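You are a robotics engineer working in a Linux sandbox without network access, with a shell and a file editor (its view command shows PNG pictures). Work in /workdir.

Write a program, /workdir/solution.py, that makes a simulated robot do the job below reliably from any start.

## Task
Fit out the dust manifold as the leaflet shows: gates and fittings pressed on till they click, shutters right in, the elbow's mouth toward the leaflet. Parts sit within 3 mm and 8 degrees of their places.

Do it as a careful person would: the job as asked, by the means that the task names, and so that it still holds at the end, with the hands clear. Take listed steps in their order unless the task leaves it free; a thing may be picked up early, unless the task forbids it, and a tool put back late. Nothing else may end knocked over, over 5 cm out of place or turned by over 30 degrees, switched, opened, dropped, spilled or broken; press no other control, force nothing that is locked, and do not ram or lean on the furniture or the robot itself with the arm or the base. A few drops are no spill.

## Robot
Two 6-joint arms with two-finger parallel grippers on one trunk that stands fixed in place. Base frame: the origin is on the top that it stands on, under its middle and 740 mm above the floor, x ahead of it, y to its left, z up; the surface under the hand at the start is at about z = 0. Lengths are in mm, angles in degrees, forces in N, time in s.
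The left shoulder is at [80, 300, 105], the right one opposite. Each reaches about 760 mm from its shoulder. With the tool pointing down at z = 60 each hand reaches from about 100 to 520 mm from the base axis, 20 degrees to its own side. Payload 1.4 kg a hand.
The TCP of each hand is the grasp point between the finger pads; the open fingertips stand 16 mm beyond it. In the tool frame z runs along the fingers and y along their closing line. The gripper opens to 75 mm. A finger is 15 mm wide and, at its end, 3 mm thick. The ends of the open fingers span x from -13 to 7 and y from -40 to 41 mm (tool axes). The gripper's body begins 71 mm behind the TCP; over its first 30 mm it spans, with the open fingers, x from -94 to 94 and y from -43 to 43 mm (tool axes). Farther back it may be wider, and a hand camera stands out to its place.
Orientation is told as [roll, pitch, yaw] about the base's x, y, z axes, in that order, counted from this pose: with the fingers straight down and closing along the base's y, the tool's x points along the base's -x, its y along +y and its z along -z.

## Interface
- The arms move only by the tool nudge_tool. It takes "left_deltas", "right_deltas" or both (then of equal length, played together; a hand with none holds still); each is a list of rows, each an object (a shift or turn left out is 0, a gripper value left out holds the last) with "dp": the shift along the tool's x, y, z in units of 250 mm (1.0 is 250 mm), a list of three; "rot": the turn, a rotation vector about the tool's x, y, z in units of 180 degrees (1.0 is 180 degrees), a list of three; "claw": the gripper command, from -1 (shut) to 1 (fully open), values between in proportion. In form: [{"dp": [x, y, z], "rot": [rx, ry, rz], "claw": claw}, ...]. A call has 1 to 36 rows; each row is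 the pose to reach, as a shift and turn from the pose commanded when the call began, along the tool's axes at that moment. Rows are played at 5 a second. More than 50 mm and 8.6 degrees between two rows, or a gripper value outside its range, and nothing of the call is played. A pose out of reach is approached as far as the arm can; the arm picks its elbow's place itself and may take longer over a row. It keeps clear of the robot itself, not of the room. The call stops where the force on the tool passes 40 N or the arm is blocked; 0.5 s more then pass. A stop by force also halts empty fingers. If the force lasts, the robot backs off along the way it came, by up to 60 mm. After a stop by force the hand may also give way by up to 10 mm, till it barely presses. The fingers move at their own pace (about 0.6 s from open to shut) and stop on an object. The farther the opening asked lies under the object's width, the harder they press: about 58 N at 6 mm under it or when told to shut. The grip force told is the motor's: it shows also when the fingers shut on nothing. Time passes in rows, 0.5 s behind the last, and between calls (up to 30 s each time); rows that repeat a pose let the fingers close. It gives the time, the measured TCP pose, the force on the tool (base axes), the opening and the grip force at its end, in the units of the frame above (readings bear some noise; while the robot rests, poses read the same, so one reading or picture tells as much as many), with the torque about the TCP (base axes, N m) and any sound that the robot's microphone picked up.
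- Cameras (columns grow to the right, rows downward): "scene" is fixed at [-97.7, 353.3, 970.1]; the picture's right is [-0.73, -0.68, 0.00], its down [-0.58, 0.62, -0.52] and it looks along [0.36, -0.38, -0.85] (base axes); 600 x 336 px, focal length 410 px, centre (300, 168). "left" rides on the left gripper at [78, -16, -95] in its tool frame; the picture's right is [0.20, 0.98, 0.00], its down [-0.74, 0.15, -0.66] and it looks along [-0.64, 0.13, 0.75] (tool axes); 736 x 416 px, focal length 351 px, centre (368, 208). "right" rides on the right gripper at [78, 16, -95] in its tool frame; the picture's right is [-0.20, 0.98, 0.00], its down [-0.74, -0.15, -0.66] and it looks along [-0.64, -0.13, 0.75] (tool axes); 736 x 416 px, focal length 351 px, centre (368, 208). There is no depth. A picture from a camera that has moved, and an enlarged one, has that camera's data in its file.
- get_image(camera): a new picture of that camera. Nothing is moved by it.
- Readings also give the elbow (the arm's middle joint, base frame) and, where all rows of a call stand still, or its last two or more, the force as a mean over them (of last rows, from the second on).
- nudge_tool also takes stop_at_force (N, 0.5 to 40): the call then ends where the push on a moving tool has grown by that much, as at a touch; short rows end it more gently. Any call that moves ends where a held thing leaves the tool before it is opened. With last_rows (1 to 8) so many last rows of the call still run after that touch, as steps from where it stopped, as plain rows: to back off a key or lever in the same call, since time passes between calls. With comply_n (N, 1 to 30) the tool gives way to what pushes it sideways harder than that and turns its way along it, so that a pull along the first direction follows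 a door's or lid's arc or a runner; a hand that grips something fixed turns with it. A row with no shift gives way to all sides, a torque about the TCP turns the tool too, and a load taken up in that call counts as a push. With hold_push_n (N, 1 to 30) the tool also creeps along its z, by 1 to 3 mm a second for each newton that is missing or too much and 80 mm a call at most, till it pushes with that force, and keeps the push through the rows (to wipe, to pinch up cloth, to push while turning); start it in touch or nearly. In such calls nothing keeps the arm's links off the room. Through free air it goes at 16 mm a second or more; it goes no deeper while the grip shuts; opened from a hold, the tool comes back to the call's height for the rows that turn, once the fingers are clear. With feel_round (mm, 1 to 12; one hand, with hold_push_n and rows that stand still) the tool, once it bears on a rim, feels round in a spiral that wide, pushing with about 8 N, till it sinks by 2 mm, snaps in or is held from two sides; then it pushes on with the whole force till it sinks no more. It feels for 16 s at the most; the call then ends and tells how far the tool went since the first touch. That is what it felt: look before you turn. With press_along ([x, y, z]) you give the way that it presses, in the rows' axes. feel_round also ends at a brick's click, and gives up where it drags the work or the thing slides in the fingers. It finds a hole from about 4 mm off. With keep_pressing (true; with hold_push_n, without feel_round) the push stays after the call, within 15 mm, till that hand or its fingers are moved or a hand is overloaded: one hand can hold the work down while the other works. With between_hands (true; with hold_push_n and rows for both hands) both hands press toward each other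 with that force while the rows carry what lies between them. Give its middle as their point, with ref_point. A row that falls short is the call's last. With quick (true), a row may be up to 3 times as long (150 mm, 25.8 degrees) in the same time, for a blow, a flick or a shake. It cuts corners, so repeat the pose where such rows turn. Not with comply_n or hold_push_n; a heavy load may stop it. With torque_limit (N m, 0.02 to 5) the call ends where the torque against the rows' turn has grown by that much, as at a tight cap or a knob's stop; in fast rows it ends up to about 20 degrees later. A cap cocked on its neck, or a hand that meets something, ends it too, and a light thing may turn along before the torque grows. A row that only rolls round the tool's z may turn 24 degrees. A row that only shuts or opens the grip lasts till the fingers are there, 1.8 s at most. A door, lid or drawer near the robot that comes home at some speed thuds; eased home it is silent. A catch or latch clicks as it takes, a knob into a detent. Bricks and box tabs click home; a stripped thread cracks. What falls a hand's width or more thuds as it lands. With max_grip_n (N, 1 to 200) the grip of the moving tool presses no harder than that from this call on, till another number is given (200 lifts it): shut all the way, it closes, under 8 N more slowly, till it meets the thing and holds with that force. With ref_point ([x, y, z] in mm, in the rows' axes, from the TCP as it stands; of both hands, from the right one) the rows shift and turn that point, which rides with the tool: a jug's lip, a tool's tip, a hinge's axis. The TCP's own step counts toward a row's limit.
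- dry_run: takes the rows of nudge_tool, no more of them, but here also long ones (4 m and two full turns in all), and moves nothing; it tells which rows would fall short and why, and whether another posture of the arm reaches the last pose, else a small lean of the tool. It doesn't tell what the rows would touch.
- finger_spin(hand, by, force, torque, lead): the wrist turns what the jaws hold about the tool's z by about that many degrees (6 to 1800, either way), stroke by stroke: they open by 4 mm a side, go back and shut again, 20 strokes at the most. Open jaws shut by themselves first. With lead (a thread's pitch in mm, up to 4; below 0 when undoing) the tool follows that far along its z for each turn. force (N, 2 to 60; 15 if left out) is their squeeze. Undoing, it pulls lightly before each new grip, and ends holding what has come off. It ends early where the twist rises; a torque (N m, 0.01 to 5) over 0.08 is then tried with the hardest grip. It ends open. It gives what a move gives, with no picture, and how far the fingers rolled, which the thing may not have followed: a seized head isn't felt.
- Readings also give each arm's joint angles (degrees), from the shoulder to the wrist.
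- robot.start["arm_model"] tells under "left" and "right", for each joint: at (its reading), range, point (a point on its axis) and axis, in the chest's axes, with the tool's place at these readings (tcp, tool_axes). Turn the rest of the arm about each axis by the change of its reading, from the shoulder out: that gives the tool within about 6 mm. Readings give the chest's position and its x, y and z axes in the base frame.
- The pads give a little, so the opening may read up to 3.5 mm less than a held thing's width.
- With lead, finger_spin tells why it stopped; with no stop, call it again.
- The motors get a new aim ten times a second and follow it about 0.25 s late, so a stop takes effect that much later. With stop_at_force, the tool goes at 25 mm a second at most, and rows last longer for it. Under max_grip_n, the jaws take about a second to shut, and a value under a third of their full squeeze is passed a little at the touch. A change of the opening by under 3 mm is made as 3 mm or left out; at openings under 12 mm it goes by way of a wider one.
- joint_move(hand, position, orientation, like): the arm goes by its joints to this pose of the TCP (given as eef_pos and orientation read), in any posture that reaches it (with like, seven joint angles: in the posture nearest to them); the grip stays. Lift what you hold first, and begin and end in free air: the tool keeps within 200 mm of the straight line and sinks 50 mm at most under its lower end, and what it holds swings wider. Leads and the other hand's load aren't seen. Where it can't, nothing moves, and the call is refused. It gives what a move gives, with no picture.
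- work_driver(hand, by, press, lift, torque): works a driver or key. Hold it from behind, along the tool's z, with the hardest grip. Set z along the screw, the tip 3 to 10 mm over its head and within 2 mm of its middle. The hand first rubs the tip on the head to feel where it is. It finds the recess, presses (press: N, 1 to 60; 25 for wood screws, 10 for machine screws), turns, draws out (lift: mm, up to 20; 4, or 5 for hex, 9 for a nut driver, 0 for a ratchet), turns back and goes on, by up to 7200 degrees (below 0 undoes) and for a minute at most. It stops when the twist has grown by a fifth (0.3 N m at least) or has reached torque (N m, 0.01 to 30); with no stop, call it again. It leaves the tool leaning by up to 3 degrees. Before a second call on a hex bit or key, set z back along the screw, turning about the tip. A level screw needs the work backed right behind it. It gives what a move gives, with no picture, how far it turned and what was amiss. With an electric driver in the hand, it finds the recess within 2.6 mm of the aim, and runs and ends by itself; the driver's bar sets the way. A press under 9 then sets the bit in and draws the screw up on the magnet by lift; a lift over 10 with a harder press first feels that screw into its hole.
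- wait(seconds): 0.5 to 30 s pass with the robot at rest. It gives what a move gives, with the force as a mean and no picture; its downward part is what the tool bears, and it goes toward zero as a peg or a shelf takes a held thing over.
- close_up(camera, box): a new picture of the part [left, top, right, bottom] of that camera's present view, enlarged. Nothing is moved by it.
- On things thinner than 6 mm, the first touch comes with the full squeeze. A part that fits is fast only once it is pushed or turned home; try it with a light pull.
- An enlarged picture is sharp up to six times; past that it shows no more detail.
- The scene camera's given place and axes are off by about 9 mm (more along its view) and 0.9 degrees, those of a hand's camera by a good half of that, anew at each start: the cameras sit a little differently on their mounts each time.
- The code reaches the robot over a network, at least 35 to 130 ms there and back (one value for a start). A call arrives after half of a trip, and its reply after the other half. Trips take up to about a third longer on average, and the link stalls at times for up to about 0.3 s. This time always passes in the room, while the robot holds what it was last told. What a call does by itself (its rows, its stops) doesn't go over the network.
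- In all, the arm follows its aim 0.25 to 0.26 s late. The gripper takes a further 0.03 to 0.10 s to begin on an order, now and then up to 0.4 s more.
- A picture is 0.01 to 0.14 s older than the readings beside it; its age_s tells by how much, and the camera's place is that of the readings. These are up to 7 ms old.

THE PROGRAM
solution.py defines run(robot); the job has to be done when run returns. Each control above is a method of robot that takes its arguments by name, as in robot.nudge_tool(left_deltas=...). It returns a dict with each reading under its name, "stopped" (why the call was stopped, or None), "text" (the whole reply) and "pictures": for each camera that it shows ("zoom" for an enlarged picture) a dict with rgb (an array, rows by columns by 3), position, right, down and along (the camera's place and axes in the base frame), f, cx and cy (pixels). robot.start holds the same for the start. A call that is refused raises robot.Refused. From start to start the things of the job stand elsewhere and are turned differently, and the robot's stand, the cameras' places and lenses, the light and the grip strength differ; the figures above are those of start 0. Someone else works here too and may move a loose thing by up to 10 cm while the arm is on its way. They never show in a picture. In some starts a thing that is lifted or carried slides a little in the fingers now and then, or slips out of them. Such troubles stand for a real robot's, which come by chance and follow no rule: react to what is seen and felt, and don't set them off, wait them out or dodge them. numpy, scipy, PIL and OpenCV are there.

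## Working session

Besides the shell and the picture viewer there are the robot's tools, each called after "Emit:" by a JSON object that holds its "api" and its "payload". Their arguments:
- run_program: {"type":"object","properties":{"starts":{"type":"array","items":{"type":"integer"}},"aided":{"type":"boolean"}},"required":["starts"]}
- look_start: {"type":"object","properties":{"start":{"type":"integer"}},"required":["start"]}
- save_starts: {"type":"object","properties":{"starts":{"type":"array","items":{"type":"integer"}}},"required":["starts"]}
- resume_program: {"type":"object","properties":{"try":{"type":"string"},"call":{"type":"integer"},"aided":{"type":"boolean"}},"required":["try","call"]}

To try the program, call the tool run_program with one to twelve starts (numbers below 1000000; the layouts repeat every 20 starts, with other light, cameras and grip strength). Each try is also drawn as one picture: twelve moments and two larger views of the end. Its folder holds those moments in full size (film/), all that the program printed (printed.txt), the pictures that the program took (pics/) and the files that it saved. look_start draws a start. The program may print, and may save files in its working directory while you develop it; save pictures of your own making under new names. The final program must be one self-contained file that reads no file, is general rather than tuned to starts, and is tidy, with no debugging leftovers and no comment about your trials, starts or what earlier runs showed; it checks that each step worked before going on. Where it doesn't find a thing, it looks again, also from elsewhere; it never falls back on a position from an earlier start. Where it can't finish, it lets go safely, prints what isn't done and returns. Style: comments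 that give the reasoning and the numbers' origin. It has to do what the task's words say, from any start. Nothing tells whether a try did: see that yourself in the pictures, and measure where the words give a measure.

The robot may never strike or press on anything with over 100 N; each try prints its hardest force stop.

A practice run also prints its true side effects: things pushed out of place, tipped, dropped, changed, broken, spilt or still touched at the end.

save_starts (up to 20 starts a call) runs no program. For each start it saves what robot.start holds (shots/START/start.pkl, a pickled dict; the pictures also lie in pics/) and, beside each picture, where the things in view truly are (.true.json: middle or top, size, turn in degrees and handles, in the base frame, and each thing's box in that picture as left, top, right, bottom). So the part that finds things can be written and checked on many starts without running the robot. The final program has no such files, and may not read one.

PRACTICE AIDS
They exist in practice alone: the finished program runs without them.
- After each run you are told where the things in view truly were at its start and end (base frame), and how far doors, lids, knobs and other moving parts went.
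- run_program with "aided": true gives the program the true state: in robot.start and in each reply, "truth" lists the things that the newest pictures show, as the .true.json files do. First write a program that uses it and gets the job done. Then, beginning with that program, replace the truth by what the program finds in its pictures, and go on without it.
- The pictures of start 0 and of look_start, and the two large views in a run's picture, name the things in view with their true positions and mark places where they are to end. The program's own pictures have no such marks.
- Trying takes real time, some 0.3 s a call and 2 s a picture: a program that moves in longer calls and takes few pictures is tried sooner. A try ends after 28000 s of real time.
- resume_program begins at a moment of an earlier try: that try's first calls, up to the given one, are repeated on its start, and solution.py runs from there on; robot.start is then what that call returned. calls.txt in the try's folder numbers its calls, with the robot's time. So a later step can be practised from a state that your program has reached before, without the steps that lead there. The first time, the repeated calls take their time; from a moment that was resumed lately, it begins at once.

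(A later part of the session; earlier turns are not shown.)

```bash
cd /workdir && cat s/35_things.py s/40_vision.py
```

```text
# ---------------------------------------------------------------------------------------------
# The things of the job. Their sizes were measured in close-up pictures. Each part's frame has z
# up and x toward the leaflet when the part is fitted, and its origin at the part's foot.

PORTS = ('red', 'yellow', 'green', 'blue')      # from the robot's left to its right
PITCH, DECK, RING = 90.0, 56.5, 15.8            # between ports; the manifold's top; a port's collar
GATE_BODY, GATE_TOP, GATE_COLLAR, SLOT = (15.1, 31.9), 49.25, 40, 23.3
CHAMFER = 1.2
UPRIGHT = np.eye(4)


def rim(inner, outer, z):
    return [(outer, z - CHAMFER), (outer - CHAMFER, z), (inner + CHAMFER, z), (inner, z - CHAMFER)]


def socket(depth):
    """The profile of a fitting's foot, from its inner roof round to its outer wall."""
    return [(0, depth), (20.4, depth), (20.4, CHAMFER), (20.4 + CHAMFER, 0), (24.5 - CHAMFER, 0), (24.5, CHAMFER)]


def port(colour):
    return shift(0, (1.5 - PORTS.index(colour)) * PITCH, DECK)


def collar_skin():
    return lathe([(24.7, 0)] + rim(19.7, 24.7, RING) + [(19.7, 1.8)])


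def manifold_mesh():
    mesh = Mesh(block(-42, 42, -185, 185, 10, DECK), block(-58.4, 58.4, -185, 185, 2, 10),
                *[moved(port(colour), collar_skin()) for colour in PORTS])
    mesh.middle = np.array([0, 0, DECK])
    return mesh


def gate_mesh():
    def ring(x, half_width, z0, z1):
        return [(x, -half_width, z0), (x, half_width, z0), (x, half_width, z1), (x, -half_width, z1)]
    throat = (23.4, SLOT - 2.4, SLOT + 2.4)
    body = loft([ring(-18, *throat), ring(-28.6, *throat), ring(-30, 24.6, SLOT - 3.75, SLOT + 3.75),
                 ring(-30, 28, *GATE_BODY), ring(30, 28, *GATE_BODY)], caps=True)
    upper = [(20.05, GATE_BODY[1])] + rim(16, 20.05, GATE_TOP) + [(16, GATE_BODY[1])]
    lower = [(16, GATE_BODY[0])] + [(r, -z) for r, z in rim(16, 20.05, 0)[::-1]] + [(20.05, GATE_BODY[0])]
    return Mesh(body, lathe(upper), lathe(lower))


ELBOW_BEND, ELBOW_AXIS, ELBOW_MOUTH = 30.6, 52.0, 44.1


def elbow_bend(degrees):
    return shift(ELBOW_BEND, 0, ELBOW_AXIS - ELBOW_BEND) @ ry(degrees) @ shift(-ELBOW_BEND, 0, 0)


def elbow_mesh():
    mouth = shift(ELBOW_MOUTH, 0, ELBOW_AXIS) @ ry(90)
    rings = [circle(22.5, 20, 32)] + [apply(elbow_bend(a), circle(22.5, 0, 32)) for a in np.linspace(0, 90, 11)]
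    rings += [apply(mouth, circle(r, z, 32)) for r, z in ((22.5, -0.8), (21.7, 0), (18.8, 0), (18, -0.8), (18, -7.5), (0, -7.5))]
    return Mesh(lathe(socket(18) + [(24.5, 18.8), (23.3, 20), (22.5, 20)]), loft(rings))


def grips(width, centre, turns, leans, frame=np.eye(4), tips=None, past=8, fits=False):
    """Tool poses in a part's frame: (pose, width of what is gripped, lean, fit to put the part in by).

    The fingers close along y turned by each of turns, and lean from straight down toward x. Their
    tips reach so far past the centre, which is raised, if tips is given, till they end at that height.
    """
    found = []
    for lean in leans:
        s, c = np.sin(np.radians(lean)), np.cos(np.radians(lean))
        z = centre[2] if tips is None else tips + past * c + max(8 * s, -3 * s)
        found += [(frame @ shift(centre[0], centre[1], z) @ rz(a) @ ry(-lean) @ DOWN @ shift(1, 0, past - 16), width, lean, fits)
                  for a in turns]
    return found


class Kind:
    """One kind of part: how it looks, what room it takes, how it can lie, and how it can be gripped.

    It is laid out in one of its rests, and a fall may leave it in one of its upsets too. Its
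    lookalikes are turns of it that only a close look tells apart.
    """

    def __init__(self, name, mesh, solids, rests, holds, upsets=(), lookalikes=(UPRIGHT,), is_round=False, rock=12):
        self.name, self.mesh, self.solids, self.is_round, self.lookalikes = name, mesh, solids, is_round, np.array(lookalikes)
        self.laid_out, self.upsets = [self.on_table(R) for R in rests], [self.on_table(R) for R in upsets]
        self.rests = []
        for turned, R in itertools.product(lookalikes, self.laid_out + self.upsets):
            if all((R @ turned)[2, :3] @ rest[2, :3] < 0.99 for rest in self.rests):
                self.rests.append(self.on_table(R @ turned))
        spaced = np.unique(np.floor(mesh.at / 9), axis=0, return_index=True)[1]
        self.balls = np.c_[mesh.at[spaced], np.zeros(len(spaced))]
        holds = [hold for hold in holds if self.can_reach(*hold[:2])]
        self.grip, self.width, self.lean, self.fits = (np.array(column) for column in zip(*holds))
        self.hands = np.array([[carried(grip, gripper_balls(side, opening_for(width))) for grip, width, _, _ in holds] for side in (1, -1)])
        self.scraping = (self.hands[0, ..., 2].min(1) < 1) & (self.grip[:, 2, 2] < -0.68)      # the fingertips are on the table
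        # A hand that has turned a part over would lie too flat to reach the table. So it lets go with the
        # part tipped on its rim by rock degrees, well short of its balance, and the part settles by itself.
        self.tipped = [np.array([self.tip(rest, (rest @ grip)[:3, 2], rock) for grip in self.grip]) for rest in self.rests]
        self.can_take = [self.over_table(rest, UPRIGHT) for rest in range(len(self.rests))]
        self.can_put = [self.over_table(rest, tipped) for rest, tipped in enumerate(self.tipped)]

    def on_table(self, R):
        """The part's pose when it is turned by R and put on the table with its middle over the origin."""
        x, y, _ = apply(R, self.mesh.middle)
        return shift(-x, -y, -apply(R, self.mesh.corners)[:, 2].min()) @ R

    def tip(self, rest, fingers, degrees):
        """The change of a part's pose that steepens fingers which lie flatter than 43 degrees."""
        if fingers[2] < -0.68:
            return UPRIGHT
        way = unit(fingers * (1, 1, 0))
        tipping, corners = np.r_[0, 0, 0, -way[1], way[0], 0] * degrees, apply(rest, self.mesh.corners)
        rim = corners[np.argmin(apply(twist(tipping, np.zeros(3)), corners)[:, 2])]
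        return inv(rest) @ shift(0, 0, -rim[2]) @ twist(tipping, rim) @ rest

    def over_table(self, rest, tipped):
        """For each arm and grip, whether the fingers close about level and the hand stays off the table."""
        heights = apply(self.rests[rest] @ tipped, self.hands[..., :3])[..., 2] - self.hands[..., 3] - 8 * (self.hands[..., 3] > 0)
        level = np.abs(self.grip[:, :3, 1] @ self.rests[rest][2, :3]) < 0.48
        return level & (heights.min(2) > np.where(self.scraping & (rest == 0), -3, 3))

    def rest_of(self, pose):
        return int(np.argmax([rest[2, :3] @ pose[2, :3] for rest in self.rests]))

    def can_reach(self, grip, width):
        """Whether the open fingers get to a grip, and can shut there, without meeting the part elsewhere."""
        way = grip @ shift(0, 0, -np.array([0, 10, 25, 45]))
        return (clearance(self.solids, carried(way, gripper_balls(1, opening_for(width)))).min() > 1
                and clearance(self.solids, carried(grip, gripper_balls(1, width))).min() > -1.5)


def opening_for(width):
    return min(75.0, width + 20)


ALL_ROUND, SQUARE = range(0, 360, 15), (0, 90, 180, 270)


def both_ways(*leans):
    return sorted({way * lean for lean in leans for way in (1, -1)})


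def either_way_up(height):
    return [UPRIGHT, shift(0, 0, height) @ rx(180) @ shift(0, 0, -height)]


def make_kinds():
    leans, over = (-40, -32, -22, -12, 0, 12, 22, 30, 37, 45), both_ways(*range(50, 180, 8))
    collar = grips(49, (0, 0, 0), ALL_ROUND, leans, tips=4.5, fits=True)
    body = (0, 0, np.mean(GATE_BODY))
    gate = Kind('gate', gate_mesh(), [box(-30, 30, -28, 28, *GATE_BODY), drum(20, 0, GATE_TOP)], [UPRIGHT],
                grips(56, (0, 0, 0), [0], leans, tips=12, fits=True)
                + grips(GATE_COLLAR, (0, 0, 0), ALL_ROUND, leans, tips=GATE_BODY[1] + 2.5)
                + grips(56, body, (0, 180), over + both_ways(10, 26, 42)) + grips(60, body, (90, 270), over + both_ways(10, 26, 42)),
                upsets=[ry(56.5), rx(62), ry(90), rx(90)], lookalikes=[rz(a) @ way for way in either_way_up(body[2]) for a in SQUARE])
    # A shutter on its back is stood on its tip till it leans over, and falls flat; its balance is at 86 degrees.
    shutter = Kind('shutter', Mesh(block(0, 76, -23, 23, 0, 4), block(0, 12, -12.8, 12.8, 4, 20)),
                   [box(0, 76, -23, 23, 0, 4), box(0, 12, -12.8, 12.8, 4, 20)], [UPRIGHT],
                   grips(25.6, (6, 0, 0), [0], leans, tips=9, fits=True) + grips(25.6, (6, 0, 0), [180], leans, tips=9)
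                   + grips(12, (6, 0, 0), (90, 270), leans, tips=8) + grips(46, (42, 0, 0), (0, 180), (-22, -10, 0, 10, 22), tips=-1)
                   + grips(46, (64, 0, 0), (0, 180), (-40, -30, -15, 0, 15, 30, 40), tips=-1)
                   + grips(46, (19, 0, 2), (0, 180), both_ways(*range(118, 180, 4)), past=5), upsets=[ry(166)], rock=72)
    cap = Kind('cap', Mesh(lathe(socket(18) + [(24.5, 22.8), (23.3, 24), (0, 24)])), [drum(24.5, 0, 24)], [UPRIGHT],
               collar + grips(49, (0, 0, 14), (0, 180), over, past=4) + grips(49, (0, 0, 9), (0, 180), over, past=4),
               upsets=[ry(90)], lookalikes=either_way_up(12), is_round=True, rock=18)
    ribs = [(r, z + rise) for z in np.arange(25.5, 50, 6) for r, rise in ((22, -1.6), (23.7, -0.8), (23.7, 0.8), (22, 1.6))]
    cuff_profile = [(18.2, 18)] + socket(18)[1:] + [(24.5, 18.8), (23.3, 20), (22, 20)] + ribs + rim(18.2, 22, 54) + [(18.2, 18)]
    cuff = Kind('cuff', Mesh(lathe(cuff_profile, 32)), [drum(24.5, 0, 20), drum(23.4, 0, 54)], [UPRIGHT],
                collar + grips(47, (0, 0, 42), range(0, 360, 30), leans)
                + grips(47, (0, 0, 36), (0, 180), over) + grips(49, (0, 0, 12), (0, 180), over),
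                upsets=[ry(91)], lookalikes=either_way_up(27), is_round=True, rock=18)
    reducer_profile = socket(18) + [(24.5, 20), (14, 42.4), (14, 62), (11, 62), (11, 42), (0, 42)]
    # Askew by the cone's 25 degrees, one pad lies flat on the cone and the other takes the foot's rim.
    askew = [hold for way in (25, -25) for roll in (-17, -9, 0, 9, 17) for hold in
             grips(53, (0, 0, 0), [0], (135, 142, 146, 150), frame=shift(0, 0, 13) @ rz(roll) @ rx(way), past=3)]
    reducer = Kind('reducer', Mesh(lathe(reducer_profile)), [drum(24.5, 0, 22), drum(22, 22, 29), drum(18.5, 29, 37), drum(14, 37, 62)],
                   [UPRIGHT, ry(104)],
                   collar + grips(28, (0, 0, 53), (0, 180), both_ways(58, 66, 74, 82, 92, 104, 120, 135, 150), past=6)
                   + grips(49, (0, 0, 11), (-20, 0, 20, 160, 180, 200), both_ways(56, 65, 77, 90, 104, 120, 135, 143, 150, 157), past=5)
                   + grips(62, (0, 31, 0), (0, 180), both_ways(0, 15, 30, 42, 50), frame=rz(-90) @ rx(90), past=4) + askew,
                   is_round=True, rock=22)
    leg = shift(0, 0, ELBOW_AXIS) @ ry(90)
    elbow_solids = [drum(24.5, 0, 20)] + placed(leg, [drum(22.5, 28, ELBOW_MOUTH)])
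    for a in range(9, 90, 18):
        elbow_solids += placed(elbow_bend(a), [drum(22.5, -7, 7)])
    sideways = both_ways(52, 56, 60, 64, 68, 76, 88, 99, 110, 122, 133, 143)
    # A fall may leave the elbow on the back of its bend, mouths up, and rolled more or less to either side.
    on_back = [ry(-tilt) @ rz(way * roll) for tilt, roll in ((123, 17), (113, 49), (126, 61)) for way in (1, -1)]
    elbow = Kind('elbow', elbow_mesh(), elbow_solids, [UPRIGHT, rx(-99) @ rz(-11), rx(99) @ rz(11)],
                 grips(49, (0, 0, 0), (-30, -15, 0, 15, 30, 180), leans, tips=4.5, fits=True)
                 + grips(66.2, (11, 0, 33), (90, 270), sideways) + grips(49, (0, 0, 9), (90, 270), sideways)
                 + grips(45, (0, 0, 36), (90, 270), sideways, frame=leg)
                 + grips(49, (0, 0, 9), (20, 51, 129, 160, 200, 231, 309, 340), both_ways(76, 88, 99, 110, 122, 133, 143, 155)), upsets=on_back)
    return {kind.name: kind for kind in (gate, shutter, cap, cuff, reducer, elbow)}


# ---------------------------------------------------------------------------------------------
# Fitting a mesh to the edges in a picture.

class View:
    """A picture, with the pose of its camera. Blind are the pixels that the gripper covers."""

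    def __init__(self, picture, pose):
        self.f, self.centre = picture['f'], np.array([picture['cx'], picture['cy']]) - 0.5
        self.pose = pose
        self.image = cv2.GaussianBlur(picture['rgb'].astype(np.float32), (0, 0), 0.8)
        self.size = np.array(self.image.shape[1::-1])
        self.blind = np.zeros(self.image.shape[:2], np.uint8)

    def pixels(self, c):
        return c[..., :2] / np.maximum(c[..., 2:], 1e-3) * self.f + self.centre

    def project(self, points):
        return self.pixels(apply(inv(self.pose), points))

    def lookup(self, layer, uv):
        i = np.clip(uv + 0.5, 0, self.size - 1).astype(int)
        return layer[i[..., 1], i[..., 0]]

    def shows(self, uv):
        return np.all((uv > 3) & (uv < self.size - 4), axis=-1) & (self.lookup(self.blind, uv) == 0)

    def on_level(self, uv, z):
        """Where the rays through these pixels meet the level plane at height z."""
        rays = np.c_[(uv - self.centre) / self.f, np.ones(len(uv))] @ self.pose[:3, :3].T
        return self.pose[:3, 3] + rays * ((z - self.pose[2, 3]) / np.minimum(rays[:, 2:], -1e-3))

    def blank(self, skins, pose):
        for corners, faces in skins:
            for triangle in np.round(self.project(apply(pose, corners))).astype(np.int32)[faces]:
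                cv2.fillConvexPoly(self.blind, triangle, 1)
        width = 2 * int(round(self.f / 130)) + 1         # about 1 mm at the fingertips
        self.blind = cv2.dilate(self.blind, cv2.getStructuringElement(cv2.MORPH_ELLIPSE, (width, width)))


class Edges:
    """The pieces of a mesh's edges that a view shows; others are (mesh, pose) that may hide them.

    With anywhere, pieces behind the gripper or outside the picture are kept too.
    """

    def __init__(self, view, mesh, pose, others=(), most=500, anywhere=False):
        self.view = view
        M = inv(view.pose) @ pose
        sight = unit(inv(M)[:3, 3] - mesh.at)
        one, other = dot(sight, mesh.one_side), dot(sight, mesh.other_side)
        c = apply(M, mesh.at)
        wanted = ((one * other < 0) | (mesh.crease & (one > 0))) & (np.abs(dot(sight, mesh.along)) < 0.93)
        i = np.flatnonzero(wanted & (c[:, 2] > 20) & (anywhere | view.shows(view.pixels(c))))
        thinning = max(1.0, len(i) / most)
        i = i[np.linspace(0, len(i) - 1, min(len(i), most)).astype(int)]
        own = mesh.facing(M)
        hiding = np.concatenate([own] + [m.facing(inv(view.pose) @ P) for m, P in others])
        i = i[~covered(c[i, :2] / c[i, 2:], c[i, 2] - 0.7, hiding)]
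        self.at, self.along, c = mesh.at[i], mesh.along[i], c[i]
        # On the outline the thing lies on one side of the edge only; there the normal is made to point outward.
        normal = self.place(pose)[1]
        sides = [covered((c[:, :2] + s * normal) / c[:, 2:], np.full(len(i), 1e6), own) for s in (0.8, -0.8)]
        self.outline = sides[0] != sides[1]
        self.along[sides[0] & self.outline] *= -1
        self.worth = np.where(self.outline, 1, 0.6) * thinning

    def place(self, pose):
        """Each piece's pixel, its normal in the picture, and the pixels per mm there."""
        M = inv(self.view.pose) @ pose
        c = apply(M, self.at)
        uv = self.view.pixels(c)
        t = unit(self.view.pixels(c + 0.1 * self.along @ M[:3, :3].T) - uv)
        return uv, np.c_[t[:, 1], -t[:, 0]], self.view.f / c[:, 2]

    def match(self, pose, spread, darker=False):
        """For each piece the offset (pixels) and the weight (0 to 1) of the best edge within about spread mm."""
        uv, normal, scale = self.place(pose)
        spread = np.maximum(spread * scale, 0.5)
        steps = np.arange(-np.ceil(3 * spread.max()) - 2, np.ceil(3 * spread.max()) + 2.1)
        side = np.c_[-normal[:, 1], normal[:, 0]] * max(1.0, 0.6 * scale.mean())
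        profile = 0
        for s in (-1, 0, 1):
            p = ((uv + s * side)[:, None] + steps[:, None] * normal[:, None]).astype(np.float32)
            profile = profile + cv2.remap(self.view.image, p, None, cv2.INTER_LINEAR, borderMode=cv2.BORDER_REPLICATE) / 3
        slope = profile[:, 2:] - profile[:, :-2]
        steep = norm(slope)
        a, b, c = steep[:, :-2], steep[:, 1:-1], steep[:, 2:]
        peak = (b > a) & (b >= c) & ((slope[:, 1:-1].sum(2) > 0) | (not darker))
        where = steps[2:-2] + np.where(peak, 0.5 * (a - c) / np.minimum(a - 2 * b + c, -1e-6), 0)
        # Contrast is taken against the brightness, so that shade matters little; under 3 % it is grain.
        contrast = b / (profile[:, 2:-2].mean(2) + 40)
        weight = (peak & (contrast > 0.03)) * contrast / (contrast + 0.12) * np.exp(-0.5 * (where / spread[:, None]) ** 2)
        best = np.arange(len(uv)), weight.argmax(1)
        return where[best], weight[best], spread

    def rates(self, pose, pivot):
        """Pixels along each normal per mm of shift and per degree of turn about the pivot."""
        _, normal, scale = self.place(pose)
        points = apply(pose, self.at)
        c = apply(inv(self.view.pose), points)
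        g = (np.c_[normal, -dot(normal, c[:, :2]) / c[:, 2]] * scale[:, None]) @ self.view.pose[:3, :3].T
        return np.c_[g, np.radians(np.cross(points - pivot, g))]


class Fit:
    """A mesh's pose, drawn from a guess onto the picture's edges.

    doubt is how far the guess may be off along and about the base's axes. The edges are sought
    within each of the spreads in turn, from coarse to fine, at first mainly along the outline.
    """

    def __init__(self, view, mesh, guess, doubt, spreads, others=(), start=None, most=500):
        self.view, self.pose = view, guess if start is None else start
        self.count = self.score = self.outline = self.quality = self.support = 0
        prior = np.diag(np.asarray(doubt, float) ** -2)
        for spread in spreads:
            self.edges = edges = Edges(view, mesh, self.pose, others, most)
            if len(edges.at) < 12:
                return
            for _ in range(3):
                offset, weight, width = edges.match(self.pose, spread)
                if spread > 0.9:
                    weight = weight * np.where(edges.outline, 1, 0.35)
                pivot = apply(self.pose, mesh.middle)
                J = edges.rates(self.pose, pivot)
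                # Neighbouring pieces share their errors, so each counts as a third of a measurement.
                weighted = J.T * (weight / width ** 2 / 3)
                self.firmness = weighted @ J
                step = np.linalg.solve(self.firmness + prior, weighted @ offset + prior @ between(self.pose, guess, mesh.middle))
                self.pose = twist(step, pivot) @ self.pose
        weight = edges.match(self.pose, 0.4)[1]
        self.count, self.score = len(weight), weight.mean()
        self.outline = weight[edges.outline].sum() / (edges.outline.sum() + 3)
        self.quality = (self.score + self.outline) / 2
        # Poses that show unlike numbers of edges are compared by the sum of what they have beyond chance.
        self.support = (weight - 0.15) @ edges.worth


def best_fit(view, mesh, guess, doubt, spreads, others=(), starts=(None,), hops=4):
    """The best of several fits. Rims and chamfers lie side by side, and a single fit may settle on the wrong one."""
    fit = max((Fit(view, mesh, guess, doubt, spreads, others, start) for start in starts), key=lambda f: f.score)
    random = np.random.default_rng(0)
    for _ in range(hops if fit.count else 0):
        # Each hop moves the edges by about 1.5 mm, most of all in ways that the picture leaves loose.
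        pivot = apply(fit.pose, mesh.middle)
        J = fit.edges.rates(fit.pose, pivot) / fit.edges.place(fit.pose)[2][:, None]
        looseness = np.linalg.inv(J.T @ J / len(J) * 6 / 1.5 ** 2 + np.diag(np.asarray(doubt, float) ** -2))
        start = twist(np.linalg.cholesky(looseness) @ random.normal(size=6), pivot) @ fit.pose
        fit = max(fit, Fit(view, mesh, guess, doubt, (1.1, 0.8, 0.55, 0.4), others, start), key=lambda f: f.score)
    return fit


class Strokes:
    """A view's edges, in 16 layers by their direction and thickened by so many pixels, for trying many poses at once."""

    def __init__(self, view, pixels):
        gx, gy = (cv2.Sobel(view.image, -1, *order) / 4 for order in ((1, 0), (0, 1)))
        xx, xy, yy = (cv2.GaussianBlur(dot(a, b), (0, 0), 1.0) for a, b in ((gx, gx), (gx, gy), (gy, gy)))
        angle, steep = np.arctan2(2 * xy, xx - yy) / 2, np.sqrt(dot(gx, gx) + dot(gy, gy))
        u, v = np.meshgrid(*(np.arange(size, dtype=np.float32) for size in view.size))
        beside = [cv2.remap(steep, u + s * np.cos(angle), v + s * np.sin(angle), cv2.INTER_LINEAR) for s in (1, -1)]
        contrast = steep / (view.image.mean(2) + 40)
        weight = ((steep >= np.maximum(*beside)) & (contrast > 0.03)) * contrast / (contrast + 0.08)
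        disc = cv2.getStructuringElement(cv2.MORPH_ELLIPSE, (2 * int(round(pixels)) + 1,) * 2)
        self.layers = np.array([cv2.dilate(weight * (np.cos(2 * angle - k * np.pi / 8) > 0.88), disc) for k in range(16)])

    def best_shift(self, edges, pose, shifts):
        """(votes, pose) for the shift that lays most of these edges on strokes of their direction."""
        view, layer = edges.view, np.round(heading(edges.place(pose)[1]) * 16 / 180).astype(int) % 16
        uv = view.project(apply(pose, edges.at) + shifts[:, None])
        i = np.clip(uv + 0.5, 0, view.size - 1).astype(int)
        votes = ((self.layers[layer, i[..., 1], i[..., 0]] - 0.2) * view.shows(uv)) @ edges.worth
        return votes.max(), shift(*shifts[votes.argmax()]) @ pose


FINE = (2.4, 1.6, 1.1, 0.8, 0.55, 0.4)          # spreads (mm) for a fit whose guess is good
POOR = 0.33                                     # the quality of a fit that has missed its thing stays under 0.3


def lattice(*axes):
    return np.stack(np.meshgrid(*axes), axis=-1).reshape(-1, 3).astype(float)


def close_fit(view, mesh, guess, doubt, others, shifts, turns=(np.eye(4),)):
    """The fit from a good guess, unless a scan of these turns and shifts of the guess finds a clearly better one."""
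    fit = best_fit(view, mesh, guess, doubt, FINE, others)
    strokes = Strokes(view, 0.7 * view.f / norm(apply(guess, mesh.middle) - view.pose[:3, 3]))
    peaks = [strokes.best_shift(Edges(view, mesh, T @ guess, others, 300, anywhere=True), T @ guess, shifts) for T in turns]
    rivals = [Fit(view, mesh, pose, doubt, FINE[2:], others) for _, pose in sorted(peaks, key=lambda peak: -peak[0])[:5]]
    rival = max(rivals, key=lambda f: f.support)
    return rival if rival.support > 1.15 * fit.support + 3 else fit
```

```bash
cd /workdir && cat s/45_manifold.py s/47_parts.py
```

```text
# ---------------------------------------------------------------------------------------------
# Finding the manifold by its four coloured collars, and the leaflet behind it.

HUES = {'red': (0, 12, 0.45), 'yellow': (48, 9, 0.6), 'green': (130, 35, 0.35), 'blue': (218, 25, 0.4)}     # hue, +-, least saturation
COLLARS = np.array([apply(port(colour), (0, 0, 0.6 * RING)) for colour in PORTS])


def collar_blobs(view, colour):
    """The middles of the patches of this colour that are about as large as a collar would be."""
    hue, width, least = HUES[colour]
    h, s, v = cv2.split(cv2.cvtColor(view.image / 255, cv2.COLOR_RGB2HSV))
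    mask = (np.abs(wrapped(h - hue)) < width) & (s > least) & (v > 0.08) & (view.blind == 0)
    found = []
    for outline in cv2.findContours(mask.astype(np.uint8), cv2.RETR_EXTERNAL, cv2.CHAIN_APPROX_NONE)[0]:
        middle, sides, _ = cv2.minAreaRect(outline)
        point = view.on_level(np.array([middle]), COLLARS[0, 2])[0]
        scale = apply(inv(view.pose), point)[2] / view.f
        whole = view.shows(outline[:, 0] + 2 * unit(outline[:, 0] - middle)).mean() > 0.92
        if whole and 34 < max(sides) * scale < 75 and min(sides) * scale > 22:
            found.append((np.array(middle), point))
    return found


def find_manifold(view, mesh):
    """The manifold's fit in a view whose camera may be off by centimetres and degrees, or None."""
    blobs = [collar_blobs(view, colour) for colour in PORTS]
    best, row, guess = 2, None, None
    for i, j in ((0, 3), (0, 2), (1, 3)):
        for (_, a), (_, b) in itertools.product(blobs[i], blobs[j]):
            step = (b - a) / (j - i)
            if abs(norm(step) - PITCH) < 27 and abs(wrapped(heading(step) + 90)) < 30:
                misses = [min(((norm(point - a - (k - i) * step), k, uv) for uv, point in blobs[k]),
                              key=lambda m: m[0], default=(99, k, None)) for k in range(4)]
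                merit = sum(1 - miss / 60 for miss, _, _ in misses if miss < 18)
                if merit > best:
                    best, row = merit, [(k, uv) for miss, k, uv in misses if miss < 18]
                    guess = shift(*(a + (1.5 - i) * step)[:2], 0) @ rz(heading(step) + 90)
    if row is None:
        return None
    which, pixels = [k for k, _ in row], np.array([uv for _, uv in row])
    pivot = apply(guess, COLLARS.mean(0))

    def misfit(change):
        return np.r_[(view.project(apply(twist(change, pivot) @ guess, COLLARS[which])) - pixels).ravel() / 1.5,
                     change / (30, 30, 30, 4, 4, 4)]
    guess = twist(least_squares(misfit, np.zeros(6), loss='soft_l1').x, pivot) @ guess
    # Collars in a row don't tell the roll about that row, so several rolls are tried.
    starts = [guess @ twist(np.array([0, 0, 0, 0, roll, 0.0]), COLLARS.mean(0)) for roll in (0, -3.5, 3.5, -7, 7)]
    return best_fit(view, mesh, guess, (8, 8, 8, 6, 6, 4), (3, 2, 1.4, 1, 0.7, 0.5, 0.4), starts=starts, hops=12)


def find_leaflet(fits):
    """The leaflet's pose in the manifold's frame, from the manifold's fits. It is 420 x 306 mm and leans back."""
    spots = [(0, y, z, 0, np.sign(y), 0) for y in (-210, 210) for z in range(15, 300, 25)]
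    spots = np.array(spots + [(0, y, z, 0, 0, np.sign(z - 1)) for z in (0, 306) for y in range(-190, 200, 38)], float)
    x, y, yaw = (a.ravel() for a in np.meshgrid(range(50, 115, 3), range(-90, 90, 3), range(-5, 6)))
    poses, total = shift(x, y, 0) @ rz(yaw) @ ry(30), 0
    for fit in fits:
        # Paper is brighter than wood and wall, above all in blue.
        view, blue = fit.view, np.log(fit.view.image[..., 2] + 6)
        uv = [view.project(apply(fit.pose @ poses, spots[:, :3] + mm * spots[:, 3:])) for mm in (-3, 3, 7)]
        step = view.lookup(blue, uv[0]) - np.maximum(view.lookup(blue, uv[1]), view.lookup(blue, uv[2]))
        total = total + (np.clip(step, -0.15, 0.15) * view.shows(uv[1])).sum(1)
    return poses[np.argmax(total)]


# ---------------------------------------------------------------------------------------------
# Finding loose parts: first by colour and shape, then by their edges.

class Tints:
    """A view's colours as logarithms, counted from the table's; that cancels the light and the colour cast."""

    def __init__(self, view, table):
        r, g, b = cv2.split(np.log(view.image + 6))
        layers = np.dstack([(r + g + b) / 3, r - g, b - g])
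        self.light, red, blue = cv2.split(layers - np.median(view.lookup(layers, table), axis=0))
        # The wood is yellowish, so all that is white, grey or black comes out about 0.2 bluer.
        plain = (np.abs(blue - red - 0.235) < 0.165) & (blue > -0.02)
        self.masks = {'red': (red > 0.35) & (blue > -0.25), 'orange': (red > 0.35) & (blue < -0.33),
                      'yellow': (np.abs(red - 0.12) < 0.23) & (blue < -0.35), 'green': (red < -0.2) & (blue < -0.08),
                      'blue': (blue - red > 0.42) & (blue > 0.25), 'white': plain, 'steel': plain, 'grey': plain,
                      'black': (plain & (self.light < -0.3)) | ((np.hypot(red, blue) < 0.3) & (self.light < -0.8))}


LIGHTNESS = {'black': (-3, -0.5), 'grey': (-0.95, 0.15), 'white': (-0.3, 2), 'steel': (-0.7, 2)}     # against the table
CELL = 2.5                                      # mm; shapes are compared at this grain


def seeds(view, mask):
    """Pixels that lie deep inside patches of the mask, at least a part's width apart."""
    mask = cv2.morphologyEx(mask.astype(np.uint8), cv2.MORPH_CLOSE, np.ones((5, 5), np.uint8))
    depth, found = cv2.distanceTransform(mask, cv2.DIST_L2, 3), []
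    for _ in range(16):
        _, deepest, _, uv = cv2.minMaxLoc(depth)
        if deepest < 5:
            break
        point = view.on_level(np.array([uv], float), 20)[0]
        scale = view.f / max(apply(inv(view.pose), point)[2], 60)
        cv2.circle(depth, uv, int(max(42 * scale, deepest)), 0, -1)
        if 8 < deepest / scale < 48:
            found.append(np.array(uv, float))
    return found


def shape_matches(view, evidence, uv, kind, rests):
    """(overlap, pose) for each way that the kind can lie in these rests near this pixel, the best first.

    evidence is 1 where the picture has the part's colour, -1 where it hasn't, and 0 where that is unknown.
    """
    step = CELL * view.f / apply(inv(view.pose), view.on_level(uv[None], 20)[0])[2]
    patch = cv2.warpAffine(cv2.GaussianBlur(evidence, (0, 0), step / 2.5), np.c_[np.eye(2) * step, uv - 44 * step], (89, 89),
                           flags=cv2.INTER_LINEAR | cv2.WARP_INVERSE_MAP)
    found = []
    for rest in rests:
        height = apply(rest, kind.mesh.middle)[2]
        x, y, _ = view.on_level(uv[None], height)[0]
        for yaw in [0] if kind.is_round and abs(rest[2, 2]) > 0.99 else range(0, 360, 12):
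            cells = np.round((view.project(apply(shift(x, y, 0) @ rz(yaw) @ rest, kind.mesh.at)) - uv) / step) + 31
            shape = np.zeros((63, 63), np.uint8)
            shape[tuple(np.clip(cells, 0, 62).astype(int).T[::-1])] = 1
            shape = cv2.morphologyEx(shape, cv2.MORPH_CLOSE, np.ones((3, 3), np.uint8))
            shape = cv2.dilate(shape, np.ones((3, 3), np.uint8))
            cv2.drawContours(shape, cv2.findContours(shape, cv2.RETR_EXTERNAL, cv2.CHAIN_APPROX_NONE)[0], -1, 1, -1)
            inside = cv2.erode(shape, np.ones((5, 5), np.uint8))
            fringe = cv2.morphologyEx(shape, cv2.MORPH_GRADIENT, np.ones((3, 3), np.uint8))
            kernel = (inside / max(inside.sum(), 1) - fringe / max(fringe.sum(), 1)).astype(np.float32) / 2
            _, overlap, _, at = cv2.minMaxLoc(cv2.matchTemplate(patch, kernel, cv2.TM_CCORR))
            there = view.on_level((uv + (np.array(at) - 13) * step)[None], height)[0]
            found.append((overlap, shift(there[0], there[1], 0) @ rz(yaw) @ rest))
    return sorted(found, key=lambda match: -match[0])


def is_alike(kind, A, B, mm, degrees):
    """Whether two poses of a part are nearly the same; a round part may be turned about its axis."""
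    change = between(A, B, kind.mesh.middle)
    angle = np.degrees(np.arccos(np.clip(A[:3, 2] @ B[:3, 2], -1, 1))) if kind.is_round else norm(change[3:])
    return norm(change[:3]) < mm and angle < degrees


def lookalike(kind, A, B, mm, degrees):
    """Pose A or one of its lookalikes, whichever is nearly B; None if none is."""
    return next((P for P in A @ kind.lookalikes if is_alike(kind, P, B, mm, degrees)), None)


def identify(view, tints, evidence, uv, kind, colour, rests):
    """The best fit of this kind of part near the pixel, with its merit; None if nothing like it is there."""
    matches, guesses = shape_matches(view, evidence, uv, kind, rests), []
    for overlap, pose in matches:
        if overlap > max(0.5, matches[0][0] - 0.15) and not any(is_alike(kind, pose, other, 99, 40) for _, other in guesses):
            guesses.append((overlap, pose))
    best, (darkest, lightest) = None, LIGHTNESS.get(colour, (-9, 9))
    for overlap, pose in guesses[:5]:
        corners = view.project(apply(pose, kind.mesh.corners))
        spots = corners + np.linspace(0.3, 1, 8)[:, None, None] * (corners.mean(0) - corners)
        if darkest < np.percentile(view.lookup(tints.light, spots), 60) < lightest:
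            fit = best_fit(view, kind.mesh, pose, (5, 5, 2.5, 1.2, 1.2, 10), (3, 2, 1.3, 0.9, 0.6, 0.45), hops=1)
            fit.merit = 2 * overlap * fit.quality
            if fit.count and (best is None or fit.merit > best.merit):
                best = fit
    return best


def slot_lines(view, pose):
    """The contrast of level lines on a gate's side at -x, or None where the view doesn't show that side well."""
    z, y = np.meshgrid(np.arange(SLOT - 6, SLOT + 6, 0.25), np.arange(-20.0, 21))
    uv = view.project(apply(pose, np.c_[np.full(y.size, -30), y.ravel(), z.ravel()])).reshape(y.shape + (2,))
    shown = view.shows(uv).all(1)
    if shown.sum() < 15 or unit(apply(inv(pose), view.pose[:3, 3]) - (-30, 0, SLOT))[0] > -0.4:
        return None
    profile = np.log(cv2.remap(view.image, uv[shown].astype(np.float32), None, cv2.INTER_LINEAR).max(2).mean(0) + 6)
    return np.ptp(profile - np.polyval(np.polyfit(z[0], profile, 1), z[0]))
```

```bash
cd /workdir && cat s/50_arm.py
```

```text
# ---------------------------------------------------------------------------------------------
# Driving one arm. Its joints are soft and sticky, and its readings are off by some degrees.

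class Setback(Exception):
    """A step didn't come off; the job is taken up again from what can be seen."""


class Hopeless(Exception):
    """The job cannot go on."""


STIFFNESS = np.radians([80, 80, 80, 10, 10, 10]) * 1000     # N mm per degree, from pressing on the table
GIVE = np.array([0.35, 0.06, 0.05, 0.07, 0.1, 0.1])         # how much of a joint's lag hides in its gears
LEAST_RUN = np.array([0.4, 0.7, 0.9, 0.9, 0.9, 0.9])        # degrees; about two jumps of a sticking joint
SHUT = 2.0                                                  # empty fingers hide least of the picture like this
EMPTY = 6.0                                                 # fingers shut further than this hold nothing
GENTLE, FIRM = 12, 200                                      # N; the pads would flick a part that slips from a firm grip far off
LEVER = np.array([7.5, 7.5, 6.0, 4.2, 2.9, 1.0])            # mm at the fingertips per degree, roughly


class Arm:
    """Joint angles q are the true ones: the readings, corrected by the offsets that the cameras find."""

    def __init__(self, robot, name):
        self.robot, self.name, self.side = robot, name, 1 if name == 'left' else -1
        self.offset = np.zeros(6)
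        self.friction = np.array([0.45, 1.45, 1.1, 0.9, 0.85, 0.8])     # degrees by which a moving joint lags
        self.sag = np.array([0, -0.3, -0.1, 0, 0, 0])                   # and by which it hangs off its command
        self.aim, self.adrift = None, True                              # the commanded angles; whether they're only guessed
        self.part = self.grip = None                                    # what it holds, and its pose in the tool
        self.way_out = None                                             # a shift that frees it from a seat
        self.sounds, self.heard_pop_at = '', None
        self.partner = None
        self.read(robot.start)
        picture = robot.start['pictures'][name]
        axes = np.c_[picture['right'], picture['down'], picture['along']]
        camera = shift(*picture['position']) @ twist(np.r_[0, 0, 0, rotvec(axes)], np.zeros(3))
        self.mount, self.lens = inv(self.tool) @ camera, View(picture, camera)

    def read(self, reply):
        # The joints are read to a tenth of a degree; the tool's pose is finer in place, and is blended in.
        a, side = reply[self.name + '_joint angles'], self.side
        read = np.array([-side * a[0], a[1], a[3], a[4], side * (a[5] - 90), side * a[6]])
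        roll, pitch, yaw = reply[self.name + '_orientation']
        tool, noise = shift(*reply[self.name + '_eef_pos']) @ rz(yaw) @ ry(pitch) @ rx(roll) @ DOWN, np.repeat([3, 1.3], 3)
        J = jacobian(side, read, tool[:3, 3]) / noise[:, None]
        read += np.linalg.solve(J.T @ J + np.eye(6), J.T @ (between(tool_pose(side, read), tool) / noise))
        self.lag = np.zeros(6) if self.aim is None else self.aim - read
        self.bare = read - GIVE * np.r_[np.clip(self.lag[0], -0.6, 0.6), self.lag[1:]]
        self.opening, self.force = reply[self.name + '_grip_width'], np.array(reply[self.name + '_wrist_force'])

    def note(self, reply):
        """Take in the reply to a move. After a stop the robot takes the measured poses for the commands, of both arms."""
        self.read(reply)
        for arm in (self, self.partner) if 'now the measured one' in str(reply['stopped']) else ():
            arm.aim = None
            arm.read(reply)
            arm.aim, arm.adrift = arm.bare, True
        self.sounds += str(reply.get('heard', ''))
        if 'pop' in str(reply.get('heard')):
            self.heard_pop_at = self.tool[:3, 3]

    @property
    def q(self):
        return self.bare + self.offset

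    @property
    def tool(self):
        return tool_pose(self.side, self.q)

    def margin(self, q):
        """How many degrees the tightest joint has left; negative out of range or out of reach."""
        read = q - self.offset
        lift, bend, pitch = np.moveaxis(np.radians(np.cumsum(read[..., 1:4], axis=-1)), -1, 0)
        # The wrist has to stay ahead of the shoulder's upright axis; 8 mm count as a degree.
        ahead = (20 + 264 * np.sin(lift) + 245 * np.sin(bend) - 60 * np.cos(bend) + 74 * np.sin(pitch) - 70) / 8
        return np.nan_to_num(np.minimum(np.minimum(read - LOWEST, HIGHEST - read).min(-1), ahead), nan=-99)

    def anchor(self, q):
        """Go by joint_move. Rows count from the commanded pose, and only this call makes that pose known."""
        aim = np.clip(q - self.offset, LOWEST + 1.5, HIGHEST - 1.5)
        T, side = tool_pose(self.side, aim), self.side
        angles = Rotation.from_matrix((T @ DOWN)[:3, :3]).as_euler('xyz', degrees=True)
        like = np.array([-side * aim[0], aim[1], 0, aim[2], aim[3], 90 + side * aim[4], side * aim[5]])
        try:
            reply = self.robot.joint_move(hand=self.name, position=T[:3, 3].tolist(), orientation=angles.tolist(), like=like.tolist())
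        except self.robot.Refused:
            return False
        self.aim, self.adrift = None if reply['stopped'] else aim, bool(reply['stopped'])
        self.note(reply)
        return not self.adrift

    def shove(self, step):
        """Shift the hand by this vector from wherever it is commanded to be."""
        count = int(norm(step) / 15) + 1
        rows = [{'dp': (step @ self.tool[:3, :3] / 250 * k / count).tolist()} for k in range(1, count + 1)]
        self.aim, self.adrift = None, True
        self.note(self.robot.nudge_tool(**{self.name + '_deltas': rows + rows[-1:]}))

    def wake(self, q):
        """Rise from the starting pose, go to q, and find the camera's mount against two backgrounds."""
        mounts = [self.find_mount()]
        for _ in range(3):
            self.shove(35 * UP)
            if self.anchor(q):
                break
        else:
            raise Hopeless(f'the {self.name} arm does not get to its waiting place')
        self.mount = max(mounts + [self.find_mount()], key=lambda found: found[1])[0]
        self.set_opening(SHUT)

    def play(self, aims, opening=None, **options):
        """Send commanded joint angles as rows."""
        aims = np.clip(aims, LOWEST + 0.5, HIGHEST - 0.5)
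        while len(aims):
            steps = inv(tool_pose(self.side, self.aim)) @ tool_pose(self.side, aims[:36])
            # Near half a turn a rotation vector flips over, so each call stays well short of that.
            count = max(1, np.argmax(np.r_[norm(rotvec(steps)), 999] > 120))
            rows = [{'dp': (T[:3, 3] / 250).tolist(), 'rot': (rotvec(T) / 180).tolist()} for T in steps[:count]]
            if opening is not None:
                rows = [dict(row, claw=float(np.clip(opening / 37.5 - 1, -1, 1))) for row in rows]
            try:
                reply = self.robot.nudge_tool(**{self.name + '_deltas': rows}, **options)
            except self.robot.Refused as refusal:
                raise Setback(f'a move of the {self.name} arm was refused: {refusal}')
            trouble = reply['stopped'] or next((key for key in reply if 'out of reach' in key), None)
            self.aim, aims = None if trouble else aims[count - 1], aims[count:]
            self.adrift |= bool(trouble)
            self.note(reply)
            if trouble and (self.aim is None or len(aims) or 'blocked' not in trouble):
                raise Setback(f'the {self.name} arm was stopped: {trouble}')

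    def set_opening(self, opening):
        self.play([self.aim] * 5, opening, max_grip_n=FIRM)

    def squeeze(self, force):
        self.play([self.aim] * 8, 0, max_grip_n=force)

    def leads(self, path, pace):
        """Commands for going through these joint angles, each joint led by as much as friction holds it back."""
        aims, way = [], np.zeros(6)
        for start, end in zip([self.q] + list(path[:-1]), path):
            way = np.where(np.abs(end - start) * LEVER > 0.15, np.sign(end - start), way)
            # The shoulder's friction grows with its load, that is with the reach.
            reach = norm(links(self.side, end)[3][:2, 3] - (60, 300 * self.side))
            lead = self.sag + way * self.friction * (1, reach / 400, 1, 1, 1, 1) - self.offset
            aims += [np.where(way != 0, q + lead, self.aim) for q in spaced(self.side, start, end, pace, pace / 4.3)[1:]]
        return aims, way

    def sweep(self, aims, pace=48):
        """Send the commands in rows of at most pace mm, and let the arm come to rest."""
        rows = [row for start, end in zip([self.aim] + aims[:-1], aims) for row in spaced(self.side, start, end, pace, 8.4)[1:]]
        self.play(rows + rows[-1:] * 2)

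    def follow(self, path, pace=30, learn=True):
        before, (aims, way) = self.q, self.leads(path, pace)
        self.sweep(aims)
        if learn:
            # A joint that was sent a fair way shows by its miss how much lead it needs in this posture.
            miss = np.clip(path[-1] - self.q, -1, 1) * ((path[-1] - before) * way > 0.6 * LEAST_RUN)
            self.sag = np.clip(self.sag + 0.55 * miss, -1.5, 1.5)
            self.friction = np.clip(self.friction + 0.22 * miss * way, 0.2, 2.6)

    def press(self, T, force, sway=0.0):
        """Go to T and lead the command so far beyond it that the fingertips would push with this force there.

        With sway, circle so many mm round T all the while: that works a tip down a chamfer on which it sticks.
        """
        path = self.line(T, 6)
        if sway:
            ring = circle(sway, 0, 4)[:, :2] @ np.linalg.svd(force[None])[2][1:]
            path = np.r_[path, joint_angles(self.side, shift(*np.r_[ring, ring, ring[:1]].T) @ T), path[-1:]]
        aims = self.leads(path, 9)[0]
        beyond = np.degrees(jacobian(self.side, path[-1], apply(T, (0, 0, 8)))[:3].T @ force) / STIFFNESS
        self.sweep([aim + beyond for aim in aims] if sway else aims + [aims[-1] + beyond], pace=12)

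    def relax(self):
        """Take the command back to where the arm is, so that it neither pushes nor jumps when the fingers open."""
        self.sweep([self.bare], pace=15)

    def line(self, T, step=12):
        """Joint angles along the straight way to the tool pose T."""
        start = self.tool
        change = between(start, T)
        count = int(max(norm(change[:3]) / step, norm(change[3:]) / 4)) + 1
        path = joint_angles(self.side, np.array([twist(change * k / count, start[:3, 3]) @ start for k in range(1, count + 1)]))
        if self.margin(path).min() < -1:
            raise Setback(f'the {self.name} arm cannot reach along a straight line')
        return path

    def glide(self, T, pace=12, learn=True):
        self.follow(self.line(T, pace), pace + 5, learn)

    def run_up(self, T, back, beyond=0):
        """Come slowly at T from so far back (a vector), and go on by so many mm.

        A joint that only inches sticks and then jumps, but one that has had a run ends within a
        tenth of a degree or two. So each joint is given a run, though the way is then not quite straight.
        """
        onward = np.linspace(0, beyond, int(beyond / 2) + 1)
        start, *path = joint_angles(self.side, shift(*np.r_[[back], -np.outer(onward, unit(back))].T) @ T)
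        if self.margin(np.array([start] + path)).min() < -1:
            raise Setback(f'the {self.name} arm cannot reach along a straight line')
        way = np.sign(path[0] - start + 0.2 * np.sign(self.lag))
        start = path[0] - way * np.maximum(np.abs(path[0] - start), LEAST_RUN)
        self.follow([start], learn=False)
        self.follow(list(np.linspace(start, path[0], 8)[1:]) + path[1:], learn=not beyond)

    def settle(self, T, back, tolerance, point=(0, 0, 8), tries=4):
        """Run up to T till a point on the tool is within so many mm of its place, or twice that along the way. Gives the miss."""
        for _ in range(tries):
            self.run_up(T, back)
            miss = between(self.tool, T, point)[:3]
            dbg('   run', between(self.tool, T, point), 'lag', self.lag)
            if norm(miss - 0.5 * (miss @ unit(back)) * unit(back)) < tolerance:
                break
        return norm(miss)

    def look(self, at=None, reach=0):
        """A new picture; with a point and a reach (mm) round it, an enlarged one of that much."""
        camera = self.tool @ self.mount
        if at is None:
            picture = self.robot.get_image(camera=self.name)['pictures'][self.name]
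        else:
            c = apply(inv(camera), at)
            half = np.minimum(self.lens.f * reach / max(c[2], 50) * np.array([1.5, 0.85]), self.lens.size / 2)
            centre = np.clip(self.lens.pixels(c), half, self.lens.size - half)
            corners = np.round(np.r_[centre - half, centre + half]).astype(int).tolist()
            picture = self.robot.close_up(camera=self.name, box=corners)['pictures']['zoom']
        view = View(picture, camera)
        view.blank(gripper_skins(self.side, self.opening), self.tool)
        return view

    def lens_now(self):
        """A view without a new picture, to tell which pixels the gripper and its load leave free."""
        self.lens.pose, self.lens.blind[:] = self.mount, 0
        load = [] if self.part is None else [moved(self.grip, self.part.kind.mesh.skin)]
        self.lens.blank(gripper_skins(self.side, self.opening) + load, np.eye(4))
        return self.lens

    def find_mount(self):
        """The camera sits up to a centimetre off its given place; the open fingers show where it is."""
        view = View(self.robot.get_image(camera=self.name)['pictures'][self.name], self.mount)
        mesh, pose = Mesh(*finger_skins(self.side, self.opening), piece=1.6), np.eye(4)
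        prior, eye = np.diag([8.0, 8, 8, 0.35, 0.35, 0.35]) ** 2, self.mount[:3, 3]
        for spread in (7, 6, 5, 4, 3, 3, 2, 2, 1.5, 1, 1, 0.7, 0.5, 0.4):
            edges = Edges(view, mesh, pose, most=900)
            offset, weight, width = edges.match(pose, spread, darker=True)
            use = edges.outline & (edges.at[:, 2] > -55)
            J = edges.rates(pose, eye)
            weighted = J.T * (use * weight / width ** 2 / 3)
            pull = np.linalg.solve(prior, between(pose, np.eye(4), eye))
            pose = twist(np.linalg.solve(weighted @ J + np.linalg.inv(prior), weighted @ offset + pull), eye) @ pose
        return inv(pose) @ self.mount, weight[use].mean()


def spaced(side, start, end, mm, degrees=7.0):
    """Joint angles evenly from start to end, so close that the tool goes at most so far between two."""
    count = 1
    while True:
        path = np.linspace(start, end, count + 1)
        T = tool_pose(side, path)
        steps = inv(T[:-1]) @ T[1:]
        excess = max(norm(steps[:, :3, 3]).max() / mm, norm(rotvec(steps)).max() / degrees)
        if excess <= 1:
            return path
        count = max(count + 1, int(count * excess))


class Calibration:
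    """Finds both arms' joint offsets and the manifold's place from all the pictures that showed it.

    The manifold is screwed to the level table, so each picture of it measures the camera's pose.
    """

    def __init__(self, arms):
        self.arms, self.mounts, self.sightings = arms, None, []
        self.values = np.zeros(21)          # each arm: six offsets and its camera's tilt; the manifold: x, y, yaw
        self.doubt = np.r_[[2.5, 2, 2, 3, 3, 3, 0.25, 0.25, 0.25] * 2, 1e4, 1e4, 1e3]

    @property
    def manifold(self):
        return shift(self.values[18], self.values[19], 0) @ rz(self.values[20])

    def count(self, arm):
        return sum(self.arms[s[0]] is arm for s in self.sightings)

    def add(self, arm, fit):
        if not self.sightings:
            self.mounts = [each.mount for each in self.arms]
            self.values[18:] = fit.pose[0, 3], fit.pose[1, 3], heading(fit.pose[:3, 0])
        noise = 3 * np.linalg.inv(fit.firmness + 1e-3 * np.eye(6))
        self.sightings.append((self.arms.index(arm), arm.bare, inv(fit.view.pose) @ fit.pose, noise))
        for softness in (1e4, 200, 25, 25):
            self.improve(softness)
        for k, each in enumerate(self.arms):
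            each.offset, each.mount = self.values[9 * k:9 * k + 6].copy(), self.mount(k)

    def mount(self, k):
        return twist(np.r_[0, 0, 0, self.values[9 * k + 6:9 * k + 9]], np.zeros(3)) @ self.mounts[k]

    def improve(self, softness):
        A, b = np.diag(self.doubt ** -2), -self.values / self.doubt ** 2
        for k, bare, seen, noise in self.sightings:
            side, q = self.arms[k].side, bare + self.values[9 * k:9 * k + 6]
            tool = tool_pose(side, q)
            pose = tool @ self.mount(k) @ seen
            point, miss = apply(pose, (0, 0, DECK)), between(pose, self.manifold, (0, 0, DECK))
            J = np.zeros((6, 21))
            J[:, 9 * k:9 * k + 6] = by_joint = jacobian(side, q, point)
            J[:, 9 * k + 6:9 * k + 9] = np.r_[np.radians(np.cross(tool[:3, :3].T, point - tool[:3, 3])).T, tool[:3, :3]]
            J[[0, 1, 5], [18, 19, 20]] = -1
            # Play and flex leave about a tenth of a degree in each joint; sightings far off count for less.
            weight = np.linalg.inv(noise + 0.1 ** 2 * by_joint @ by_joint.T)
            weight /= 1 + miss @ weight @ miss / softness
            A, b = A + J.T @ weight @ J, b + J.T @ weight @ miss
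        self.values += np.linalg.solve(A, b)
```

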